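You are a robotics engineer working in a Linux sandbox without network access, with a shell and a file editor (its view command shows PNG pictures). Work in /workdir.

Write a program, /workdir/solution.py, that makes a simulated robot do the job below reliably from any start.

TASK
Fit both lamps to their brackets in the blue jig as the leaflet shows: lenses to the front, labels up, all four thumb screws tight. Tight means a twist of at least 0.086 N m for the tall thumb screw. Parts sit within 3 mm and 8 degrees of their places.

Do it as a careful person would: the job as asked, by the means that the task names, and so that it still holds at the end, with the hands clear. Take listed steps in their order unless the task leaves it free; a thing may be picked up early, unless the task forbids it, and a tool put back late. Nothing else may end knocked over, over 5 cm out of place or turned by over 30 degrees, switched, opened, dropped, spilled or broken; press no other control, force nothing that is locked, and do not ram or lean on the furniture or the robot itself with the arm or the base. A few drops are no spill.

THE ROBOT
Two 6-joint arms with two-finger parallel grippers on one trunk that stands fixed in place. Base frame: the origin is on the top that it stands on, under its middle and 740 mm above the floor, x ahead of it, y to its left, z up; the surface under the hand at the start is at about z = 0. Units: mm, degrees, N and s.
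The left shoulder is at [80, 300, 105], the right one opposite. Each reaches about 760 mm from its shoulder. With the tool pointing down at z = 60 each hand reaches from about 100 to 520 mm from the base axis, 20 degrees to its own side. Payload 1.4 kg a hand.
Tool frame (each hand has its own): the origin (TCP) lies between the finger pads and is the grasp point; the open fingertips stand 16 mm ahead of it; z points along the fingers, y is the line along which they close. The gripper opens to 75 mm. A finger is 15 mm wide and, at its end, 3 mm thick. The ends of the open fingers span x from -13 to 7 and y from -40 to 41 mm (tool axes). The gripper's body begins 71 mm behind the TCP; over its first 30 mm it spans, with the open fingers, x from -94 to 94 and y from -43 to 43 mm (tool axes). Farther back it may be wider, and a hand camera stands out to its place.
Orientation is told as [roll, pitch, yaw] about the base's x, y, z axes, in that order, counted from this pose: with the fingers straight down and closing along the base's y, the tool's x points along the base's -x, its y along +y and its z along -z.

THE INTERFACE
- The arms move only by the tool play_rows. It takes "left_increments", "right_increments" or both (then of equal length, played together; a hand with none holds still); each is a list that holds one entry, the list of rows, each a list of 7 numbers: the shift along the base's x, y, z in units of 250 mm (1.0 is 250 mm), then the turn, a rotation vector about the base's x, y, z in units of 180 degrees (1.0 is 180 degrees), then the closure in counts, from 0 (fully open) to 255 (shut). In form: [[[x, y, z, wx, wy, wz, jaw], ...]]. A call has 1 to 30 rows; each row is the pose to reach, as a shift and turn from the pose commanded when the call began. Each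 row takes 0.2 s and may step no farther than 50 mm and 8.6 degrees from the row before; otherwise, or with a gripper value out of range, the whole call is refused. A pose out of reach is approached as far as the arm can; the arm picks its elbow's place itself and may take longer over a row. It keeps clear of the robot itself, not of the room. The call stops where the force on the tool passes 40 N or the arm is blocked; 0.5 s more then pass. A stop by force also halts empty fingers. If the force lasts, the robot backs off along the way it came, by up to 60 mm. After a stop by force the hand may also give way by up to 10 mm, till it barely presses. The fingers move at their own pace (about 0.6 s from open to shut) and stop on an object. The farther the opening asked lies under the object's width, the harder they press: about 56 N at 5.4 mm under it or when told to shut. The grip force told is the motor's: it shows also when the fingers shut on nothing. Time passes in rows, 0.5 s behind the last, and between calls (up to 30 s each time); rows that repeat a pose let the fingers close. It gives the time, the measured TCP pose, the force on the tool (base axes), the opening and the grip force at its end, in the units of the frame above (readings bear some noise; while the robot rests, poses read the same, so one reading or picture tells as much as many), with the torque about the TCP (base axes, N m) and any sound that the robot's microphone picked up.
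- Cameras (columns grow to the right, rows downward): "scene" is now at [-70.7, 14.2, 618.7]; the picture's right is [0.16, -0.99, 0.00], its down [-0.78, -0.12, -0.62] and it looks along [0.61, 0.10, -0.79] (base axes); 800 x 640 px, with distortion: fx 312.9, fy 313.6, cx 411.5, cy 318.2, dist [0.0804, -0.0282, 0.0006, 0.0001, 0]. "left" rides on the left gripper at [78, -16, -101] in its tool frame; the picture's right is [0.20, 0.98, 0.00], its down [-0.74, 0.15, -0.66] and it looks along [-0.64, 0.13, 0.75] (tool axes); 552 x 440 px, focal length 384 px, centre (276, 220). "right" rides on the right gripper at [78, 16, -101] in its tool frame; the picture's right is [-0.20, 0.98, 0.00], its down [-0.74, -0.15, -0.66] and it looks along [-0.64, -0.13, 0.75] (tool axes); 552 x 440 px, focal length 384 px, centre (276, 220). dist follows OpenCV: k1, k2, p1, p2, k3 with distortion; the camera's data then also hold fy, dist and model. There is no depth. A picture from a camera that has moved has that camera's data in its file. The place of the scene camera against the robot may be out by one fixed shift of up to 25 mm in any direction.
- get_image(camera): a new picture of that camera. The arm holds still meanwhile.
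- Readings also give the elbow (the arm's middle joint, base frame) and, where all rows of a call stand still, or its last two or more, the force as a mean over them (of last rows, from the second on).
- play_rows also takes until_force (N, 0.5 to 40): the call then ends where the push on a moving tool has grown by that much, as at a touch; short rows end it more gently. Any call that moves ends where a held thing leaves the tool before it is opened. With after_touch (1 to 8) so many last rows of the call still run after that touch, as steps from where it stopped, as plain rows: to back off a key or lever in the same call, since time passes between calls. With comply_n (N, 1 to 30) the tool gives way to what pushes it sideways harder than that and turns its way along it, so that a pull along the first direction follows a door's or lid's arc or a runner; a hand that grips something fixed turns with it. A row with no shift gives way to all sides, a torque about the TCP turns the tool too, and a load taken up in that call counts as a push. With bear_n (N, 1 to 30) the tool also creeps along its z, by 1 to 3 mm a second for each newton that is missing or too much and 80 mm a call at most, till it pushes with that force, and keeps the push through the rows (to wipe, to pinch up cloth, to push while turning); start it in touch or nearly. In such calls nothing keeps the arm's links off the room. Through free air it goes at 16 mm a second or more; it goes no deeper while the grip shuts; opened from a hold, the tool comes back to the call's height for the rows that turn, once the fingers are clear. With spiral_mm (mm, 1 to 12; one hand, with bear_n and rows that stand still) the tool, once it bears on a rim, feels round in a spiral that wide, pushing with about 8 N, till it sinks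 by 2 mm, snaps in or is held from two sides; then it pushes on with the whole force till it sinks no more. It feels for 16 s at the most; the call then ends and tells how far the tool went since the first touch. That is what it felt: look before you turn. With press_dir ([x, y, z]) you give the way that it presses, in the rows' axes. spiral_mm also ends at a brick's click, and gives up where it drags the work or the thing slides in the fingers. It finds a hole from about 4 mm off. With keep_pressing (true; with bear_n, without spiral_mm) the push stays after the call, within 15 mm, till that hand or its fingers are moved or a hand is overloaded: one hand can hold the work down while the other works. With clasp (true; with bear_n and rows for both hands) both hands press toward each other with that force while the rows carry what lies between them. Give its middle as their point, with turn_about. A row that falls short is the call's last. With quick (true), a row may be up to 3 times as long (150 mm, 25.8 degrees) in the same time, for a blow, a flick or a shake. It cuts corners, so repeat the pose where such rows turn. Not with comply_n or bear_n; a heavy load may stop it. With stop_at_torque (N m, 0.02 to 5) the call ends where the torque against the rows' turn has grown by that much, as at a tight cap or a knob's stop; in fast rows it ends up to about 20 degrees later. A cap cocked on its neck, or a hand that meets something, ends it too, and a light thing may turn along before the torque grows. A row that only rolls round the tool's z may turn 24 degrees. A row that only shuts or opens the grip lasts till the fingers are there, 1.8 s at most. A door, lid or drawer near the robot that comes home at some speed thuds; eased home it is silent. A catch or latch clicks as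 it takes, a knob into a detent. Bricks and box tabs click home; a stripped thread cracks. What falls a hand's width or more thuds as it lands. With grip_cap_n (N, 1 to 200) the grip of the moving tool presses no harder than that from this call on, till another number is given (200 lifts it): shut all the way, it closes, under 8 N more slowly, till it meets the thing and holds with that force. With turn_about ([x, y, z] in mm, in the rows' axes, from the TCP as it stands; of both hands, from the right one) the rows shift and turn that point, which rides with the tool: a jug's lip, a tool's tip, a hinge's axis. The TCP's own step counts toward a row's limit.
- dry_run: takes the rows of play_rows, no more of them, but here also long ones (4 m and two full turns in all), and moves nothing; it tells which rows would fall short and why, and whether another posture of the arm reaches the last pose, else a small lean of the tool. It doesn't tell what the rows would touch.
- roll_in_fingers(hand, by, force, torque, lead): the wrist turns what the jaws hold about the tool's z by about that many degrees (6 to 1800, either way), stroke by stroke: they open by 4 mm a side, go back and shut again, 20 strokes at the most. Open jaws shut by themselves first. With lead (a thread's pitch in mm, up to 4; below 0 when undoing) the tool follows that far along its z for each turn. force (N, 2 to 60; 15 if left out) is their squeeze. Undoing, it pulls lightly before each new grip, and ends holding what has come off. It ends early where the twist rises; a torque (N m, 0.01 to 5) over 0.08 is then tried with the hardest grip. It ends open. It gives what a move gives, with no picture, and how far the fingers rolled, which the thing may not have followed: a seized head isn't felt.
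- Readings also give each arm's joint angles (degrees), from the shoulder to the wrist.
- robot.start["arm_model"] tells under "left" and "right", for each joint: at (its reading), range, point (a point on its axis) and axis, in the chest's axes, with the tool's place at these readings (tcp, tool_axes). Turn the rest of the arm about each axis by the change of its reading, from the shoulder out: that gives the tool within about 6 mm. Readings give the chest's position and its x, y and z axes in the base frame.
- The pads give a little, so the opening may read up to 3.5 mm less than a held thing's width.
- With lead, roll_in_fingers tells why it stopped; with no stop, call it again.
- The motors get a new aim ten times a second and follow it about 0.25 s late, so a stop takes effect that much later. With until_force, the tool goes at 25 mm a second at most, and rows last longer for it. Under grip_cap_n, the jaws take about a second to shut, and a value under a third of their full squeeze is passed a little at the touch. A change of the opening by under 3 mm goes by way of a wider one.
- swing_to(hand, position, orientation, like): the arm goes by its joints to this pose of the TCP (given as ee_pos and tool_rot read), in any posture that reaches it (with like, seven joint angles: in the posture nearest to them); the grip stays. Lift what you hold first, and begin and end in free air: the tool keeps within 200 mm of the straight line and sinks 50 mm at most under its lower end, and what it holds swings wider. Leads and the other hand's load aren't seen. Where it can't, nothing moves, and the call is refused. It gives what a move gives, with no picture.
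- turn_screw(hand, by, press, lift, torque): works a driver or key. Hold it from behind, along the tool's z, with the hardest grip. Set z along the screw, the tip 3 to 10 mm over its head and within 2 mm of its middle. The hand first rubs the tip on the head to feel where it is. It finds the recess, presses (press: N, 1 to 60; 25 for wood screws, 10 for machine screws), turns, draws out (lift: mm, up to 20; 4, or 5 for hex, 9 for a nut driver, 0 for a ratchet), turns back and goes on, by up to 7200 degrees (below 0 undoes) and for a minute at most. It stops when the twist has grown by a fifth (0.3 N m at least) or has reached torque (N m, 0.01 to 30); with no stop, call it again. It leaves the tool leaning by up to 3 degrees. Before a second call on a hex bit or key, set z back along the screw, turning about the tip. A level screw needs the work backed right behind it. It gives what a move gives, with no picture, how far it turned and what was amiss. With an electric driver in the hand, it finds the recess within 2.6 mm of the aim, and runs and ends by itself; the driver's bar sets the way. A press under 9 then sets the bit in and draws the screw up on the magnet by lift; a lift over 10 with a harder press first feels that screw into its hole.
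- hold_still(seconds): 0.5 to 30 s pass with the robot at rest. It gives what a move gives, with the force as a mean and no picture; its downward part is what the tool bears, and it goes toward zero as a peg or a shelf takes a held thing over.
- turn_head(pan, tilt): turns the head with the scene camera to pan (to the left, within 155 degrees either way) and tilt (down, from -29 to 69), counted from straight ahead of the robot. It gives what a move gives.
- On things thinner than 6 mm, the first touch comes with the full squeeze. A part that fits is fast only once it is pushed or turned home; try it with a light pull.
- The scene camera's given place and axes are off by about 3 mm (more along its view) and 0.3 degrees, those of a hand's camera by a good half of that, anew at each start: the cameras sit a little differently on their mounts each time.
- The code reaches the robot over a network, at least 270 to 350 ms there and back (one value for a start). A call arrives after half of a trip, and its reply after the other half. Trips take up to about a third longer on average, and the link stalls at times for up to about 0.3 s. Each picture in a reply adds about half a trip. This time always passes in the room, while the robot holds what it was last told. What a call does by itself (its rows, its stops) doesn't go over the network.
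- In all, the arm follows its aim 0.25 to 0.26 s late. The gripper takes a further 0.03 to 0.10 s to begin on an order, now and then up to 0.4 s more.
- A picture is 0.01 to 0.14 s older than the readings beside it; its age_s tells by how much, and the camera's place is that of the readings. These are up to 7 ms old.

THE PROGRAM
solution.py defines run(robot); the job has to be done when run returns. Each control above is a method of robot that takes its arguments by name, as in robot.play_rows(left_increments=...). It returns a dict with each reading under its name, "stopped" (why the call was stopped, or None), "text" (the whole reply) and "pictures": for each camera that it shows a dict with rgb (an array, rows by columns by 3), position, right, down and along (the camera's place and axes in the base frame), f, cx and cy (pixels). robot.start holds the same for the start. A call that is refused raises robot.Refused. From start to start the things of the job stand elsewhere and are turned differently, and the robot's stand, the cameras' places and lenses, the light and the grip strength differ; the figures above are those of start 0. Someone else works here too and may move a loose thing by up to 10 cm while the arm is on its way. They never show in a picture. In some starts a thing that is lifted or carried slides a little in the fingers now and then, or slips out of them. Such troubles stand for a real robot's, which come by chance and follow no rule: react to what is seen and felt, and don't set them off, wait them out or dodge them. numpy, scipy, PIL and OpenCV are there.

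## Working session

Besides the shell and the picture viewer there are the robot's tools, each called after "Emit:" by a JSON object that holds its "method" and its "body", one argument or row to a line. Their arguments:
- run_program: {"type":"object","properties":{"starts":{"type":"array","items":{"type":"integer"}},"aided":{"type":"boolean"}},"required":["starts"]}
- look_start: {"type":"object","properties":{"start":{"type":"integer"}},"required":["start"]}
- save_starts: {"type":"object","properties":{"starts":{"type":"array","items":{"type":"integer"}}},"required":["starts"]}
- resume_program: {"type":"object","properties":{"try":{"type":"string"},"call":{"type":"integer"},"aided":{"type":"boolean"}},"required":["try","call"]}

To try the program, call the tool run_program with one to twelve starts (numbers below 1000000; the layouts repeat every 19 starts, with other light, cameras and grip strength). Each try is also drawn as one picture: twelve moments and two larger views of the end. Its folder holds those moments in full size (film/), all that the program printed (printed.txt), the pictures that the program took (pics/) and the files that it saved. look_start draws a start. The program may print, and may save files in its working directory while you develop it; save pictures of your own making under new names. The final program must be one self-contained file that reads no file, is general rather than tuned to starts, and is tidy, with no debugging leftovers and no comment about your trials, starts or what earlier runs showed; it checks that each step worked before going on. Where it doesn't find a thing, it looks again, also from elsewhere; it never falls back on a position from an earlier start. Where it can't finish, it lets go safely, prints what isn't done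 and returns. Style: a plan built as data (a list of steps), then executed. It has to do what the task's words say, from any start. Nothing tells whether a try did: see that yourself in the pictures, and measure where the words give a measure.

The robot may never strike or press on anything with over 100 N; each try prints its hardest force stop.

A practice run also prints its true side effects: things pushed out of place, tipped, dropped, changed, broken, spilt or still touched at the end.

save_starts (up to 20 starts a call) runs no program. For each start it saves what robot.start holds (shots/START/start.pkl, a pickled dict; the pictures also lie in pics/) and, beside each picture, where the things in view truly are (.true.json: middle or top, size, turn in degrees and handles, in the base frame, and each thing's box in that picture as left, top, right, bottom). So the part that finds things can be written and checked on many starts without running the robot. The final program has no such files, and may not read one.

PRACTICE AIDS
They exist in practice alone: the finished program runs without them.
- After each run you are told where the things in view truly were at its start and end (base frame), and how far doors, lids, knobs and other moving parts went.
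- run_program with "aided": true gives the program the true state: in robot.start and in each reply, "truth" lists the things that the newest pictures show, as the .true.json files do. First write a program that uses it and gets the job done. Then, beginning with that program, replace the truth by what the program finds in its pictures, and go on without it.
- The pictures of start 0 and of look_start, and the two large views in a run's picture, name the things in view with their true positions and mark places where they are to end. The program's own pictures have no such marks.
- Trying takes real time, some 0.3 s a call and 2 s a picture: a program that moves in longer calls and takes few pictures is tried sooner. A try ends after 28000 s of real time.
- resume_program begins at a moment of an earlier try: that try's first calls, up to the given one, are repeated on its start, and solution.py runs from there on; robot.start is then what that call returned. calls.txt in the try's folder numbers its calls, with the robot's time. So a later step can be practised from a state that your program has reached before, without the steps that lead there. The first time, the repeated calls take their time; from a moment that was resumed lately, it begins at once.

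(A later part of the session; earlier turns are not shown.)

```bash
cd /workdir; ls; wc -l src/*.py dev/*.py; cat dev/mk.sh dev/hook.py
```

```text
dev
pics
runs
shots
solution.py
src
start0
    79 src/a_geom.py
   229 src/b_vision.py
    57 src/c_parts.py
   188 src/d_arm.py
    85 src/e_find.py
   159 src/f_cell.py
   133 src/g_survey.py
   139 src/h_carry.py
    11 dev/an2.py
    33 dev/ba1.py
    28 dev/ba10.py
    23 dev/ba2.py
    24 dev/ba3.py
    24 dev/ba4.py
    27 dev/ba5.py
    27 dev/ba6.py
    18 dev/ba7.py
    53 dev/ba8.py
    14 dev/ba9.py
    44 dev/base.py
    27 dev/dv.py
    37 dev/e1.py
    40 dev/e2.py
    18 dev/e3.py
    33 dev/e4.py
    18 dev/f1.py
    22 dev/f2.py
    11 dev/fake.py
    95 dev/hook.py
    46 dev/lib.py
    19 dev/mont.py
    44 dev/mot.py
   139 dev/vis.py
     5 dev/x1.py
    18 dev/x2.py
     8 dev/x3.py
    13 dev/x4.py
    15 dev/zoom.py
  2003 total
#!/bin/bash
# usage: mk.sh experiment.py
cd /workdir; cat src/[a-z]_*.py dev/hook.py dev/$1 > solution.py; python -c "import ast;ast.parse(open('solution.py').read())" && wc -l solution.py

# ======== dev hooks
import pickle as _pk, os as _os, time as _time, traceback as _tb
np.set_printoptions(precision=2,suppress=True,linewidth=200)
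_N={'call':0,'pic':0,'t':0}; _VIEWS=[]
NAME={id(JIG):'JIG',id(NEST):'NEST',id(BRACKET):'BRACKET',id(LAMP):'LAMP',id(SCREW):'SCREW'}
class Spy:
    def __init__(s,r): s.r=r; s.start=r.start; s.Refused=r.Refused; s.verbose=False
    def __getattr__(s,n):
        f=getattr(s.r,n)
        def g(**k):
            o=f(**k); _N['call']+=1
            if 't' in o: _N['t']=o['t']
            if o.get('stopped'): tell(f"STOPPED {n}: {o['stopped']}")
            extra={a:b for a,b in o.items() if not a.startswith(('left_','right_','chest','head','right joints','left joints')) and a not in('stopped','text','t','pictures','taken')}
            if extra: say('  NOTE',n,extra)
            return o
        return g
_LOG=open('log.txt','w')
def say(*a): print(f"[{_N['call']} {_N['t']:.0f}s]",*a,flush=True,file=_LOG)
def tell(*a): say(*a); print(f"[{_N['call']} {_N['t']:.0f}s]",*a,flush=True)
_vi=View.__init__
def _vinit(s,p):
    _vi(s,p); s.no=_N['call']; s.items=[]; _VIEWS.append(s)
    while len(_VIEWS)>1: _flush(_VIEWS.pop(0))
View.__init__=_vinit
def _flush(v):
    _os.makedirs('dbg',exist_ok=True)
    d={k:x for k,x in v.__dict__.items() if k not in('smooth','blueness','brightness','rgb','blocked')}
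    d['png']=cv2.imencode('.jpg',v.rgb[...,::-1],[1,96,cv2.IMWRITE_JPEG_SAMPLING_FACTOR,cv2.IMWRITE_JPEG_SAMPLING_FACTOR_444])[1]; d['blocked']=np.packbits(v.blocked)
    _pk.dump(d,open(f'dbg/{v.no:04d}.pkl','wb'))
_fi=Fit.__init__
def _finit(s,view,shape,guess,doubt,reach=8.0,others=()):
    _fi(s,view,shape,guess,doubt,reach,others)
    view.items.append(dict(name=NAME.get(id(shape),'?'),pose=s.pose,guess=guess,share=s.share,support=s.support,doubt=doubt,reach=reach,others=[(NAME.get(id(a)),b) for a,b in others]))
Fit.__init__=_finit
_sight=Cell.sight
def _s(s,view,shape,pose,*a,**k):
    f=_sight(s,view,shape,pose,*a,**k); say('  sight',NAME.get(id(shape)),f'share {f.share:.2f} n {f.support:.0f} at',f.place[:3,3],'moved',gap(f.place,pose)); return f
Cell.sight=_s
_settle=Arm.settle
def _st(s,goal,*a,**k):
    c=_N['call']; m=_settle(s,goal,*a,**k); say('  settle',s.hand,f"{_N['call']-c} calls",gap(s.pose,goal),'bias',s.bias); return m
Arm.settle=_st
_play=Arm.play
def _pl(s,path,*a,**k):
    try: _play(s,path,*a,**k)
    finally: say('    play',s.hand[0],len(path),'at',s.pose[:3,3],'q-cmd',s.joints-path[-1]+s.bias,'open',s.opening,s.reply[s.hand+'_gripper_force'],'F',s.reply[s.hand+'_wrist_force'])
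Arm.play=_pl
_ease=Arm.ease
def _ea(s,goal,*a,**k):
    o=_ease(s,goal,*a,**k); say('  ease',s.hand,gap(s.pose,goal)); return o
Arm.ease=_ea
_look=Arm.look
def _lk(s):
    v=_look(s); v.hand=s.hand; v.tool=s.pose; v.mount=s.mount; v.opening=s.opening; return v
Arm.look=_lk
def things(cell):
    for t in cell.things: say('   ',NAME[id(t.shape)],t.pose[:3,3],f'head {heading(t.pose):.0f} lean {lean(t.pose):.0f}',t.fitted,round(getattr(t,'score',0),2))
class _P(_pk.Pickler):
    def persistent_id(s,o):
        if isinstance(o,Spy): return 'robot'
        if isinstance(o,Shape): return NAME[id(o)]
        if isinstance(o,type) and o.__name__ in('Cell','Arm','Chain','Thing'): return o.__name__
def checkpoint(cell,tag=''):
    _os.makedirs('ck',exist_ok=True)
    for a in cell.arms.values(): a.reply={k:v for k,v in a.reply.items() if k!='pictures'}
    def enc(o):
        if isinstance(o,(Cell,Arm,Chain,Thing)):
            if id(o) not in memo: memo[id(o)]=d={'__cls':type(o).__name__}; d.update({k:enc(v) for k,v in o.__dict__.items()})
            return memo[id(o)]
        if isinstance(o,Spy): return ('__ref','robot')
        if isinstance(o,Shape): return ('__ref',NAME[id(o)])
        if isinstance(o,list): return [enc(v) for v in o]
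        if isinstance(o,dict): return {k:enc(v) for k,v in o.items()}
        return o
    memo={}; _pk.dump(enc(cell),open(f"ck/{_N['call']:04d}.pkl",'wb')); say('checkpoint',tag)
def restore(path,robot):
    memo={}; G=globals()
    def dec(o):
        if isinstance(o,dict) and '__cls' in o:
            if id(o) not in memo:
                memo[id(o)]=n=object.__new__(G[o['__cls']]); n.__dict__.update({k:dec(v) for k,v in o.items() if k!='__cls'})
            return memo[id(o)]
        if isinstance(o,tuple) and len(o)==2 and isinstance(o[0],str) and o[0]=='__ref': return robot if o[1]=='robot' else G[o[1]]
        if isinstance(o,list): return [dec(v) for v in o]
        if isinstance(o,dict): return {k:dec(v) for k,v in o.items()}
        return o
    _N['call']=int(_os.path.basename(path)[:4])
    return dec(_pk.load(open(path,'rb')))
def run(robot):
    try: main(Spy(robot))
    except Exception: tell(_tb.format_exc()[-700:])
    finally:
        for v in _VIEWS: _flush(v)
```

```bash
cd /workdir; cat src/a_geom.py src/b_vision.py src/c_parts.py
```

```text
"""Fit two lamps to their brackets in the blue jig and tighten the four thumb screws.

Units are mm, degrees and N. A pose is a 4 x 4 matrix. The hands' readings are off by degrees, so every grasp
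and every placing is aimed by fitting solid models of the parts to the hand cameras' pictures.
"""
from itertools import product

import cv2
import numpy as np
from scipy.optimize import least_squares
from scipy.spatial import ConvexHull
from scipy.spatial.transform import Rotation

# ---------------------------------------------------------------- poses

X, Y, Z = np.eye(3)
inv = np.linalg.inv
norm = np.linalg.norm
DOWN = np.diag([-1.0, 1.0, -1.0, 1.0])
SIDE = {"left": 1, "right": -1}


def unit(v):
    return v / np.maximum(norm(v, axis=-1, keepdims=True), 1e-12)


def shift(*v):
    pose = np.eye(4)
    pose[:3, 3] = np.ravel(v)
    return pose


def turn(axis, degrees=1.0):
    pose = np.eye(4)
    pose[:3, :3] = cv2.Rodrigues(np.radians(np.asarray(axis, float) * degrees))[0]
    return pose


def turn_of(pose):
    """The rotation vector of a pose, in degrees."""
    return Rotation.from_matrix(pose[:3, :3]).as_rotvec(degrees=True)


def apply(pose, points):
    return np.asarray(points, float) @ pose[:3, :3].T + pose[:3, 3]


def nudged(pose, step):
    """The pose shifted by step[:3] and turned about its own origin by step[3:], in the outer axes."""
    out = turn(step[3:]) @ pose
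    out[:3, 3] = pose[:3, 3] + step[:3]
    return out


def gap(pose, origin):
    """The step that nudges origin into pose."""
    return np.r_[pose[:3, 3] - origin[:3, 3], turn_of(pose @ inv(origin))]


def frame(position, x, y, z):
    u, _, vt = np.linalg.svd(np.column_stack([x, y, z]))
    pose = shift(position)
    pose[:3, :3] = u @ vt
    return pose


def tool_pose(position, angles):
    """A pose from a position and the robot's roll, pitch and yaw."""
    return shift(position) @ turn(Z, angles[2]) @ turn(Y, angles[1]) @ turn(X, angles[0]) @ DOWN


def heading(pose):
    return np.degrees(np.arctan2(pose[1, 0], pose[0, 0]))


def lean(pose):
    return np.degrees(np.arccos(np.clip(pose[2, 2], -1, 1)))


# ---------------------------------------------------------------- fitting solid models to pictures

def box(x0, x1, y0, y1, z0, z1):
    return np.array([[x, y, z] for x in (x0, x1) for y in (y0, y1) for z in (z0, z1)], float)


def flat(outline, axis, at):
    return np.insert(np.array(outline, float), axis, at, 1)


def prism(outline, axis, low, high):
    return np.vstack([flat(outline, axis, low), flat(outline, axis, high)])


def circle(radius, corners=24):
    angle = np.arange(corners) * 2 * np.pi / corners
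    return radius * np.column_stack([np.cos(angle), np.sin(angle)])


def oblong(a, b):
    return np.array([[a, b], [-a, b], [-a, -b], [a, -b]], float)


def rounded(a, b, radius):
    arc = circle(radius, 16)
    return np.vstack([np.roll(arc, -4 * k, 0)[:5] + corner for k, corner in enumerate(oblong(a - radius, b - radius))])


def both_sides(*solids):
    return [solid * [1, side, 1] for side in (1, -1) for solid in solids]


class Shape:
    """Convex solids of one tone ("blue" or "dark"), and bright marks given as (outline, normal)."""

    def __init__(self, tone, solids, marks=()):
        self.tone, self.solids, self.marks, self.planes = tone, solids, marks, []
        self.corners = np.vstack(solids + [outline for outline, _ in marks])
        edges, first = [], 0
        for solid in solids:
            hull = ConvexHull(solid)
            normals = hull.equations[:, :3]
            self.planes.append(np.unique(hull.equations.round(5), axis=0))
            for i, (triangle, neighbours) in enumerate(zip(hull.simplices, hull.neighbors)):
                for k, j in enumerate(neighbours):
                    if j > i and normals[i] @ normals[j] < 0.9999:
                        edges.append(np.r_[np.delete(triangle, k) + first, 0, normals[i], normals[j]])
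            first += len(solid)
        for outline, normal in marks:
            for i in range(len(outline)):
                inward = unit(outline.mean(0) - (outline[i] + outline[i - 1]) / 2)
                edges.append(np.r_[first + i, first + (i - 1) % len(outline), 1, normal, inward])
            first += len(outline)
        edges = np.array(edges)
        self.ends, self.is_mark = edges[:, :2].astype(int), edges[:, 2] > 0
        self.face_a, self.face_b = edges[:, 3:6], edges[:, 6:]

    def hides(self, eye, points):
        """Which points lie behind one of the solids, seen from the eye."""
        ways, hidden = unit(eye - points), np.zeros(len(points), bool)
        for planes in self.planes:
            rate = ways @ planes[:, :3].T
            cut = -(points @ planes[:, :3].T + planes[:, 3] + 0.05) / np.where(np.abs(rate) < 1e-9, 1e-9, rate)
            enter = np.maximum(np.where(rate < 0, cut, -1e9).max(1), 0)
            leave = np.minimum(np.where(rate >= 0, cut, 1e9).min(1), norm(eye - points, axis=1))
            hidden |= leave - enter > 0.4
        return hidden

    def edge_points(self, eye, spacing):
        """Visible points on edges: edge numbers, places along them, and which of them lie on a solid's rim."""
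        a, b = self.corners[self.ends.T]
        front_a, front_b = ((eye - a) * self.face_a).sum(1) > 0, ((eye - a) * self.face_b).sum(1) > 0
        rim = (front_a != front_b) & ~self.is_mark
        crease = front_a & ((self.face_a * self.face_b).sum(1) < 0.85) & (self.tone == "blue")
        facing = (unit(eye - a) * self.face_a).sum(1) > 0.3
        chosen = np.flatnonzero(np.where(self.is_mark, facing, rim | crease))
        counts = np.maximum(1, np.round(norm(b - a, axis=1)[chosen] / spacing)).astype(int)
        edge = np.repeat(chosen, counts)
        along = np.concatenate([(np.arange(n) + 0.5) / n for n in counts])[:, None]
        seen = self.is_mark[edge] | ~self.hides(eye, a[edge] + along * (b - a)[edge])
        return edge[seen], along[seen], rim[edge[seen]]


class View:
    """A picture as a pinhole camera would take it, with the camera's reported pose."""

    def __init__(self, picture):
        self.rgb = picture["rgb"]
        self.pose = frame(picture["position"], picture["right"], picture["down"], picture["along"])
        self.focal = np.array([picture["f"], picture.get("fy", picture["f"])], float)
        self.centre = np.array([picture["cx"], picture["cy"]], float)
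        if picture.get("dist") is not None:
            matrix = np.array([[self.focal[0], 0, self.centre[0]], [0, self.focal[1], self.centre[1]], [0, 0, 1]])
            self.rgb = cv2.undistort(self.rgb, matrix, np.array(picture["dist"], float))
        self.smooth = cv2.GaussianBlur(self.rgb.astype(np.float32), (0, 0), 0.8)
        red, green, blue = np.moveaxis(self.smooth, 2, 0)
        self.blueness = (blue - (red + green) / 2) / (red + green + blue + 30)
        self.brightness = np.log(self.smooth.mean(2) + 25)
        self.blocked = np.zeros(self.rgb.shape[:2], bool)

    def pixels(self, points):
        return points[..., :2] / np.maximum(points[..., 2:], 1.0) * self.focal + self.centre

    def rays(self, pixels):
        pixels = np.asarray(pixels, float)
        return unit(np.concatenate([(pixels - self.centre) / self.focal, np.ones(pixels.shape[:-1] + (1,))], -1))

    def cover(self, solids, pose, grow=0):
        """The pixels covered by solids at this pose in the camera's frame."""
        mask = np.zeros(self.rgb.shape[:2], np.uint8)
        for solid in solids:
            points = apply(pose, solid)
            points = points[points[:, 2] > 10]
            if len(points) > 2:
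                outline = cv2.convexHull((np.clip(self.pixels(points), -3000, 3000) * 8).astype(np.int32))
                cv2.fillConvexPoly(mask, outline, 1, shift=3)
        return (cv2.dilate(mask, np.ones((2 * grow + 1,) * 2, np.uint8)) if grow else mask) > 0


def sample(image, pixels):
    pixels = pixels.astype(np.float32)
    return cv2.remap(image, pixels[..., 0], pixels[..., 1], cv2.INTER_LINEAR, borderMode=cv2.BORDER_REPLICATE)


class Edges:
    """A shape's edges as they should appear at a pose, and the picture's edges found across each of them."""

    def __init__(self, view, shape, pose, reach, others=()):
        eye = inv(pose)[:3, 3]
        edge, along, rim = shape.edge_points(eye, min(max(norm(eye), 100), 400) / 100)
        a, b = shape.corners[shape.ends[edge].T]
        points, mark = a + along * (b - a), shape.is_mark[edge]
        across = unit(np.cross(b - a, eye - points))
        bright_side = shape.face_b[edge] + shape.face_a[edge] * ~mark[:, None]
        across *= np.sign((across * bright_side).sum(1, keepdims=True))
        pixels = view.pixels(apply(pose, points))
        tangent = unit(view.pixels(apply(pose, points + 0.01 * unit(b - a))) - pixels)
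        normal = tangent[:, ::-1] * [1, -1]
        normal *= np.sign(((view.pixels(apply(pose, points + 0.01 * across)) - pixels) * normal).sum(1, keepdims=True))
        size = np.array(view.rgb.shape[1::-1])
        inside = (apply(pose, points)[:, 2] > 10) & (pixels > 3).all(1) & (pixels < size - 4).all(1)
        at, beside = (np.clip(p, 0, size - 1).round().astype(int) for p in (pixels, pixels + 2.5 * normal))
        outline = rim & ~view.cover(shape.solids, pose)[beside[:, 1], beside[:, 0]]
        use = inside & ~view.blocked[at[:, 1], at[:, 0]] & (outline | mark | (shape.tone == "blue"))
        for other, where in others:
            to_other = inv(where) @ pose
            use[use] = ~other.hides(apply(to_other, eye), apply(to_other, points[use] + across[use]))
            if other.tone == "dark" == shape.tone:
                use &= mark | ~view.cover(other.solids, where)[beside[:, 1], beside[:, 0]]
        self.view, self.edge, self.along = view, edge[use], along[use]
        self.points, self.pixels, self.normal = points[use], pixels[use], normal[use]
        self.signed = (outline | mark)[use]
        if use.any():
            self._search(shape.tone, reach)

    def _search(self, tone, reach):
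        steps = np.arange(-np.ceil(reach) - 2, np.ceil(reach) + 2.1, 0.5)
        line = self.pixels[:, None] + self.normal[:, None] * steps[:, None]
        colour, level = sample(self.view.smooth, line), sample(self.view.brightness, line)
        slope = norm(colour[:, 2:] - colour[:, :-2], axis=2)
        before, here, after = slope[:, 1:-3], slope[:, 2:-2], slope[:, 3:-1]
        peak = (here >= before) & (here > after)
        self.offsets = steps[3:-3] + 0.25 * peak * (before - after) / np.minimum(before - 2 * here + after, -1e-6)
        if tone == "blue":
            blue = sample(self.view.blueness, line)
            contrast = (blue[:, :-6] - blue[:, 6:]) / 0.12
            contrast = np.where(self.signed[:, None], contrast, here / 12 * (blue[:, 3:-3] > 0.12))
        else:
            contrast = (level[:, 6:] - level[:, :-6]) / 0.25
        self.strength = peak * np.clip(contrast, 0, 1) ** 2

    def match(self, pose, width):
        """Each point's distance from its edge in pixels, its weight, and the distance's slopes by a nudge."""
        points = apply(pose, self.points)
        moved = ((self.view.pixels(points) - self.pixels) * self.normal).sum(1)
        errors = moved[:, None] - self.offsets
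        belief = self.strength * np.exp(-0.5 * (errors / width) ** 2)
        total = belief.sum(1)
        rate = self.normal * self.view.focal / points[:, 2:]
        rate = np.column_stack([rate, -(rate * points[:, :2]).sum(1) / points[:, 2]])
        slopes = np.column_stack([rate, np.radians(np.cross(points - pose[:3, 3], rate))])
        return (belief * errors).sum(1) / (total + 1e-9), total / (total + 0.15), slopes


class Fit:
    """A shape's pose in the camera's frame, drawn from a guess onto the picture's edges.

    doubt is the guess's covariance; reach is how many pixels it may be off; others are (shape, pose) in the way.
    """

    def __init__(self, view, shape, guess, doubt, reach=8.0, others=()):
        self.pose, self.support, self.share, self.information = guess, 0.0, 0.0, np.zeros((6, 6))
        prior, width = inv(doubt), reach / 1.5
        for last in [False] * int(np.ceil(np.log(width / 0.8) / np.log(1.5)) + 1) + [True]:
            edges = Edges(view, shape, self.pose, 2.5 * width + 1, others)
            if len(edges.points) < 10:
                self.support = self.share = 0.0
                return
            for _ in range(5):
                errors, weights, slopes = edges.match(self.pose, width)
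                trust = weights / (4 * width ** 2)
                self.information = slopes.T @ (slopes * trust[:, None])
                pull = slopes.T @ (errors * trust) + prior @ gap(self.pose, guess)
                self.pose = nudged(self.pose, -np.linalg.solve(self.information + prior, pull))
            if last:
                self.support = weights[edges.signed].sum() / 0.87
                self.share = self.support / max(edges.signed.sum(), 1)
            width = max(width / 1.5, 0.8)


def spread(mm, degrees, axes=np.eye(4)):
    """The covariance of a pose from its likely shifts and turns along the given axes."""
    both = np.kron(np.eye(2), axes[:3, :3])
    return both @ np.diag(np.r_[np.ones(3) * mm, np.ones(3) * degrees] ** 2) @ both.T


def slide(view, shape, pose, likeness, reach):
    """Swing a pose about the camera till the shape covers what looks most like it."""
    mask = view.cover(shape.solids, pose)[::2, ::2]
    if not mask.any():
        return pose
    r = int(reach) // 2
    score = cv2.copyMakeBorder((likeness * ~view.blocked)[::2, ::2].astype(np.float32), r, r, r, r, cv2.BORDER_CONSTANT)
    score = cv2.matchTemplate(score, mask.astype(np.float32), cv2.TM_CCORR)
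    move = (np.array(np.unravel_index(score.argmax(), score.shape))[::-1] - r) * 2
    middle = np.argwhere(mask).mean(0)[::-1] * 2
    return turn(np.degrees(np.cross(view.rays(middle), view.rays(middle + move)))) @ pose


# ---------------------------------------------------------------- the parts

NEST_TOP, NEST_PITCH, AXIS_HEIGHT = 62.0, 135.7, 46.0
EAR_FACE, EAR_THICKNESS = 38.0, 1.5
LAMP_WIDTH, LAMP_HALF_HEIGHT = 68.0, 33.3
HEAD_RADIUS, HEAD_LENGTH, SHANK_LENGTH = 10.5, 9.0, 8.0
HOLDER_TOP = 16.0


def nest_solids():
    """Origin: the middle of the bracket's pocket, with x away from the lens."""
    walls = ([(-27.9, 0), (-27.9, 21.6), (-24.2, 21.6), (-21.2, 14.3), (-21.2, 0)],
             [(-21.2, 0), (-21.2, 12.3), (-19.5, 12.3), (-14.8, 5.2), (-14.8, 0)],
             [(27.3, 0), (27.3, 15.9), (16.3, 14.6), (15.2, 10.2), (15.2, 0)])
    stop = prism([(44.8, 0), (44.8, 8.2), (41.3, 8.2), (38.5, 4.1), (38.5, 0)], 0, -11.9, 11.9)
    post = prism([(27.3, 0), (33.6, 0), (33.6, 29), (27.3, 24.9)], 1, 14, 21.9)
    plate = box(-27.9, 33.6, -44.8, 44.8, -9, 0)
    return [plate] + [prism(wall, 1, -21.9, 21.9) for wall in walls] + both_sides(stop, post)


def bracket_shape():
    """Origin: the middle of its underside, with y along the screws."""
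    widths = [(14.5, 0), (14.5, 17.6), (10, 26), (7.6, 34.3), (7.6, AXIS_HEIGHT)]
    ear = [[(a, z), (-a, z), (-b, top), (b, top)] for (a, z), (b, top) in zip(widths, widths[1:])]
    ear = [prism(o, 1, EAR_FACE - EAR_THICKNESS, EAR_FACE) for o in ear + [circle(10.4) + [0, AXIS_HEIGHT]]]
    return Shape("dark", [box(-14.5, 14.5, -EAR_FACE, EAR_FACE, 0, EAR_THICKNESS)] + both_sides(*ear))


def lamp_shape():
    """Origin: midway between its threads, with x away from the lens and the label toward z."""
    sections = (-20.4, 33.4, 33.3, 11.7), (7, 33.4, 33.3, 11.7), (18.5, 32, 30.5, 11.7), (25.8, 27.7, 26.3, 8.4)
    body = np.vstack([flat(rounded(a, b, radius), 0, x) for x, a, b, radius in sections])
    boss = prism(np.vstack([circle(9, 12), circle(3.4, 6) + [0, 20.9]]), 1, -35, 35)
    lens = flat(rounded(25.7, 27.7, 4.3), 0, -20.4), -X
    label = flat(oblong(4.7, 13.1) - [0.35, 0], 2, LAMP_HALF_HEIGHT), Z
    threads = [(flat(circle(4, 12), 1, side * 35), side * Y) for side in (1, -1)]
    return Shape("dark", [body, boss], [lens, label] + threads)


def finger_solids(opening):
    sections = (16, -5.1, 5.5, 0, 2.7), (4.7, -15.2, 6.1, -0.15, 4.3), (-10.4, -28.6, 5.7, 0.55, 7.1), \
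        (-57, -65.2, 7.4, 2.6, 24.5)
    rings = [box(a, b, inner + opening / 2, outer + opening / 2, z, z)[::2] for z, a, b, inner, outer in sections]
    return both_sides(*[np.vstack(pair) for pair in zip(rings, rings[1:])])


def palm_solids(opening):
    return both_sides(box(-70, 12, opening / 2, opening / 2 + 30, -75, -56)) + [box(-90, 14, -50, 50, -90, -62)]


NEST = Shape("blue", nest_solids())
JIG = Shape("blue", nest_solids() + [solid + NEST_PITCH * X for solid in nest_solids()])
BRACKET, LAMP = bracket_shape(), lamp_shape()
# A screw's origin is the middle of its head; its shank points along -z.
SCREW = Shape("dark", [prism(circle(HEAD_RADIUS), 2, -HEAD_LENGTH / 2, HEAD_LENGTH / 2)])
```

```bash
cd /workdir; cat src/d_arm.py src/e_find.py
```

```text
# ---------------------------------------------------------------- the arms

JOINTS = [0, 1, 3, 4, 5, 6]
FRICTION = np.array([0.37, 1.25, 1.0, 1.0, 1.0, 0.7])  # degrees by which a moving joint trails its command
SHAKES = np.array([(1,) + signs for signs in product((1, -1), repeat=5)]) * [0.55, 1.25, 1.1, 1.0, 0.9, 0.7]
SAG = np.array([0.0, 0.25, 0.15, 0.03, 0.07, 0.0])
PER_DEGREE = np.array([1, 1, 1, 2.5, 2.5, 2.5])  # weighs a degree against a millimetre
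LEANING = np.array([1, 1, 1, 0.4, 0.4, 0.4])  # the same where the place matters more than the turn


class Trouble(Exception):
    """A step went wrong in a way that a fresh attempt may mend."""


class Chain:
    """The kinematics of one arm."""

    def __init__(self, start, hand):
        model, chest = start["arm_model"][hand], np.array(start["chest position"])
        self.at = np.array(model["at"])[JOINTS]
        self.low, self.high = np.array(model["range"])[JOINTS].T
        self.points, self.axes = np.array(model["point"])[JOINTS] + chest, unit(np.array(model["axis"])[JOINTS])
        self.tool = frame(model["tcp"] + chest, *model["tool_axes"])

    def unfold(self, joints):
        """The tool's pose, and each joint's point and axis."""
        pose, points, axes = np.eye(4), [], []
        for point, axis, angle in zip(self.points, self.axes, joints - self.at):
            points.append(apply(pose, point))
            axes.append(pose[:3, :3] @ axis)
            link = turn(axis, angle)
            link[:3, 3] = point - link[:3, :3] @ point
            pose = pose @ link
        return pose @ self.tool, np.array(points), np.array(axes)

    def pose(self, joints):
        return self.unfold(joints)[0]

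    def solve(self, goal, joints, margin=0.0, weights=PER_DEGREE):
        """The joints that come nearest to a pose, and by how much they miss it."""
        low, high = self.low + margin, self.high - margin
        joints = np.clip(joints, low, high)
        for _ in range(50):
            pose, points, axes = self.unfold(joints)
            miss = gap(goal, pose) * weights
            slopes = np.column_stack([np.radians(np.cross(axes, pose[:3, 3] - points)), axes]) * weights
            step = np.linalg.solve(slopes @ slopes.T + 0.02 * np.eye(6), slopes @ miss)
            slopes[((joints <= low) & (step < 0)) | ((joints >= high) & (step > 0))] = 0
            step = np.linalg.solve(slopes @ slopes.T + 0.02 * np.eye(6), slopes @ miss)
            if np.abs(step).max() < 0.005:
                break
            joints = np.clip(joints + step * min(1, 15 / np.abs(step).max()), low, high)
        return joints, norm(miss)


class Arm:
    """One arm with its hand and camera. Joint angles and poses are true ones: the readings plus found offsets."""

    def __init__(self, robot, hand):
        self.robot, self.hand, self.side = robot, hand, SIDE[hand]
        self.chain = Chain(robot.start, hand)
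        self.offsets, self.bias, self.jaw, self.load, self.nests = np.zeros(6), -SAG, 0.0, None, {}
        self.heed(robot.start)
        self.aim = self.read_pose
        self.told_mount = self.mount = inv(self.read_pose) @ View(robot.start["pictures"][hand]).pose

    def heed(self, reply):
        self.reply, self.opening = reply, reply[f"{self.hand}_opening"]
        self.read_pose = tool_pose(reply[f"{self.hand}_ee_pos"], reply[f"{self.hand}_tool_rot"])
        self.read_joints = self.chain.solve(self.read_pose, np.array(reply[f"{self.hand}_joint angles"])[JOINTS])[0]

    @property
    def joints(self):
        return self.read_joints + self.offsets

    @property
    def pose(self):
        return self.chain.pose(self.joints)

    def posture(self, goal, exact=True):
        """The joints for a pose. Where it is out of reach: None if exact, else joints that lean the hand."""
        toward = goal[:3, 3] - self.chain.points[0]
        base = np.degrees(np.arctan2(toward[1], toward[0])) * self.chain.axes[0, 2]
        joints, miss = self.chain.solve(goal, np.array([base, 25, 80, 60, 90, 0]), 5)
        if not exact:
            return self.chain.solve(goal, joints, 5, LEANING)[0]
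        return joints if miss < 0.5 else None

    def sync(self):
        """Make the robot's commanded pose known, by swinging to where the hand already is."""
        place, angles, joints = (list(self.reply[f"{self.hand}_{name}"]) for name in ("ee_pos", "tool_rot", "joint angles"))
        self.heed(self.robot.swing_to(hand=self.hand, position=place, orientation=angles, like=joints))
        self.aim = tool_pose(place, angles)

    def play(self, path, jaws=None, **options):
        """Command a list of joint angles, one row each; rows that would step too far are split."""
        rows, last = [], self.aim
        for joints, jaw in zip(path, jaws or [self.jaw] * len(path)):
            pose = self.chain.pose(joints - self.offsets)
            step = gap(pose, last)
            parts = int(max(norm(step[:3]) / 48, norm(step[3:]) / 8.2)) + 1
            rows += [(nudged(last, step * (k + 1) / parts), jaw) for k in range(parts)]
            last = pose
        while rows:
            steps = [gap(pose, self.aim) for pose, _ in rows[:30]]
            count = next((k for k, step in enumerate(steps) if norm(step[3:]) > 160), len(steps))
            increments = [[*(step[:3] / 250), *(step[3:] / 180), jaw] for step, (_, jaw) in zip(steps[:count], rows)]
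            self.heed(self.robot.play_rows(**{f"{self.hand}_increments": [np.array(increments).tolist()]}, **options))
            (self.aim, self.jaw), rows = rows[count - 1], rows[count:]
            if self.reply["stopped"]:
                self.aim = self.read_pose
                raise Trouble(f"the {self.hand} hand was stopped: {self.reply['stopped']}")

    def led(self, path):
        """Commands for a path, each joint ahead of it by what its friction takes."""
        rates = np.diff([self.joints] + list(path), axis=0)
        return list(path + self.bias + FRICTION * np.tanh(rates / (0.1 * np.abs(rates).max(1, keepdims=True) + 0.01)))

    def shake(self, joints):
        """A swing of all joints, each by about its friction, that moves the fingertips least."""
        pose, points, axes = self.chain.unfold(joints)
        return SHAKES[norm(SHAKES @ np.cross(axes, apply(pose, 10 * Z) - points), axis=1).argmin()]

    def shaken(self, joints, size=3.0):
        """Commands that shake the joints through their friction, so that they come to rest at these angles."""
        sizes = np.r_[np.linspace(size, 1.4, 8) * (-1) ** np.arange(8), 0.1]
        return list(joints + self.bias + sizes[:, None] * self.shake(joints))

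    def line(self, goals, pace):
        """Joint angles along straight lines through poses, at about pace mm a row."""
        joints, path, last = self.joints, [], self.pose
        for goal in goals:
            step = gap(goal, last)
            count = int(norm(step * [1, 1, 1, 5, 5, 5]) / pace) + 1
            for k in range(count):
                joints, _ = self.chain.solve(nudged(last, step * (k + 1) / count), joints, 3, LEANING)
                path.append(joints)
            last = goal

    def move(self, *goals, pace=15.0):
        commands = self.led(self.line(goals, pace))
        self.play(commands + commands[-1:])

    def settle(self, goal, tolerance=1.0, tries=4, pace=8.0):
        """Go to a pose in free air as exactly as the joints allow; tells how far the hand misses it."""
        path = self.line([goal], pace)
        commands = self.led(path)[:-1] + [path[-1] + self.bias]
        for _ in range(tries):
            self.play(commands + self.shaken(path[-1]))
            self.bias, commands = np.clip(self.bias + 0.5 * (path[-1] - self.joints), -2.5, 2.5), []
            miss = norm(gap(goal, self.pose)[:3])
            if miss < tolerance:
                break
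        return miss

    def ease(self, goal, pace=2.5):
        """Go slowly to a pose with the joints kept loose by a tremor, so that the hand yields to what it meets."""
        path = self.line([goal], pace)
        path = np.vstack([path, [path[-1]] * (4 + len(path) % 2)])
        sizes = np.r_[np.full(len(path) - 3, 2.1), 1.8, 1.5, 0] * (-1) ** np.arange(len(path))
        self.play(path + self.bias + sizes[:, None] * self.shake(path[-1]))

    def open_to(self, width, **options):
        joints = self.chain.solve(self.aim, self.read_joints)[0] + self.offsets
        self.play([joints], [255 * (1 - width / 75)], **options)

    def look(self):
        view = View(self.robot.get_image(camera=self.hand)["pictures"][self.hand])
        self.read_pose = view.pose @ inv(self.told_mount)
        self.read_joints = self.chain.solve(self.read_pose, self.read_joints)[0]
        view.pose = self.pose @ self.mount
        view.blocked = view.cover(finger_solids(self.opening) + palm_solids(self.opening), inv(self.mount), 4)
        return view

    def find_mount(self):
        """Find how the camera truly sits on the hand, from the outline of the open fingers."""
        self.heed(self.robot.hold_still(seconds=1.0))
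        view = View(self.robot.get_image(camera=self.hand)["pictures"][self.hand])
        self.told_mount = inv(self.read_pose) @ view.pose
        view.blocked[345:] = True
        fingers = Shape("dark", finger_solids(self.opening))
        guesses = [shift(step) @ inv(self.told_mount) for step in (0 * X, 3 * X, -3 * X, 3 * Y, -3 * Y)]
        fit = max((Fit(view, fingers, guess, spread(2.5, 0.2), 14) for guess in guesses), key=lambda f: f.support)
        self.mount = inv(fit.pose)
        return fit.share


# ---------------------------------------------------------------- finding things that stand on the table

def darkness(view):
    """From 0 to 1, how much each pixel looks like a black part rather than the mat or the jig."""
    red, green, blue = np.moveaxis(view.smooth, 2, 0)
    level = view.smooth.mean(2)
    mat = (green > 1.08 * red) & (green > 1.03 * blue) & ~view.blocked
    ground = np.percentile(level[mat] if mat.sum() > 3000 else level[~view.blocked], 65)
    return np.clip((0.6 - level / ground) / 0.22, 0, 1) * (view.blueness < 0.12)


def blueness(view):
    return np.clip((view.blueness - 0.11) / 0.1, 0, 1)


def on_level(view, pixels, height):
    """Where the rays through pixels meet a level plane."""
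    rays, eye = view.rays(pixels) @ view.pose[:3, :3].T, view.pose[:3, 3]
    return eye + rays * (height - eye[2]) / np.minimum(rays[..., 2:], -1e-3)


def search(view, shape, likeness, stances, where):
    """Poses at which the shape's outline matches the picture, as (score, pose), the best first.

    stances are the poses to try, less their place on the table; where tells which places may be tried.
    """
    size = norm(np.ptp(shape.corners, axis=0))
    middle = (shape.corners.min(0) + shape.corners.max(0)) / 2
    height, to_camera = apply(stances[0], middle)[2], inv(view.pose)
    seeds = on_level(view, np.argwhere((likeness > 0.5) & ~view.blocked)[:, ::-1], height)
    seeds = seeds[where(seeds) & (norm(seeds - view.pose[:3, 3], axis=1) < 1100)]
    cells, which = np.unique((seeds[:, :2] // (size / 3)), axis=0, return_inverse=True)
    found = []
    for members in (seeds[which.ravel() == k] for k in range(len(cells))):
        seed = members.mean(0)
        centre = apply(to_camera, seed)
        scale = view.focal[0] / centre[2]
        if len(members) < 0.004 * (size * scale) ** 2:
            continue
        zoom = 40 / (size * scale)
        corner = view.pixels(centre) - 40 / zoom
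        warp = np.column_stack([np.eye(2), -corner]) * zoom
        patch, known = (cv2.warpAffine(cv2.blur(image.astype(np.float32), (int(1 / zoom) | 1,) * 2), warp, (80, 80))
                        for image in (likeness * ~view.blocked, ~view.blocked))
        patch += 0.4 * (1 - known)
        for stance in stances:
            pose = shift(seed - apply(stance, middle)) @ stance
            stencil = outline_stencil(view, shape, to_camera @ pose, corner + 12 / zoom, zoom)
            scores = cv2.matchTemplate(patch, stencil, cv2.TM_CCORR)
            move = np.array(np.unravel_index(scores.argmax(), scores.shape))[::-1] - 12
            pose = shift(on_level(view, view.pixels(centre) + move / zoom, height) - seed) @ pose
            found.append((float(scores.max()), pose))
    return sorted((entry for entry in found if where(entry[1][None, :3, 3])[0]), key=lambda entry: -entry[0])


def outline_stencil(view, shape, pose, corner, zoom):
    """Weights that add up to 1 inside the shape's outline and to -1 in a band around it."""
    def drawn(solids):
        mask = np.zeros((112, 112), np.uint8)
        for solid in solids:
            points = np.clip((view.pixels(apply(pose, solid)) - corner) * zoom * 2 + 0.5, -999, 999)
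            cv2.fillConvexPoly(mask, cv2.convexHull((points * 8).astype(np.int32)), 1, shift=3)
        return cv2.resize(mask.astype(np.float32), (56, 56), interpolation=cv2.INTER_AREA)

    eye = inv(pose)[:3, 3]
    whole = drawn(shape.solids)
    marks = drawn([outline for outline, normal in shape.marks if (eye - outline[0]) @ normal > 0])
    band = cv2.dilate(whole, cv2.getStructuringElement(cv2.MORPH_ELLIPSE, (9, 9))) - whole + 0.3 * marks
    inside = whole - marks
    return inside / max(inside.sum(), 1) - band / max(band.sum(), 1)


def apart(found, distance, least):
    """The best of the poses that lie near one another."""
    kept = []
    for score, pose in found:
        if score >= least and all(norm(pose[:2, 3] - other[:2, 3]) > distance for _, other in kept):
            kept.append((score, pose))
    return kept


def upright(height, headings):
    return [shift(0, 0, height) @ turn(Z, angle) for angle in headings]
```

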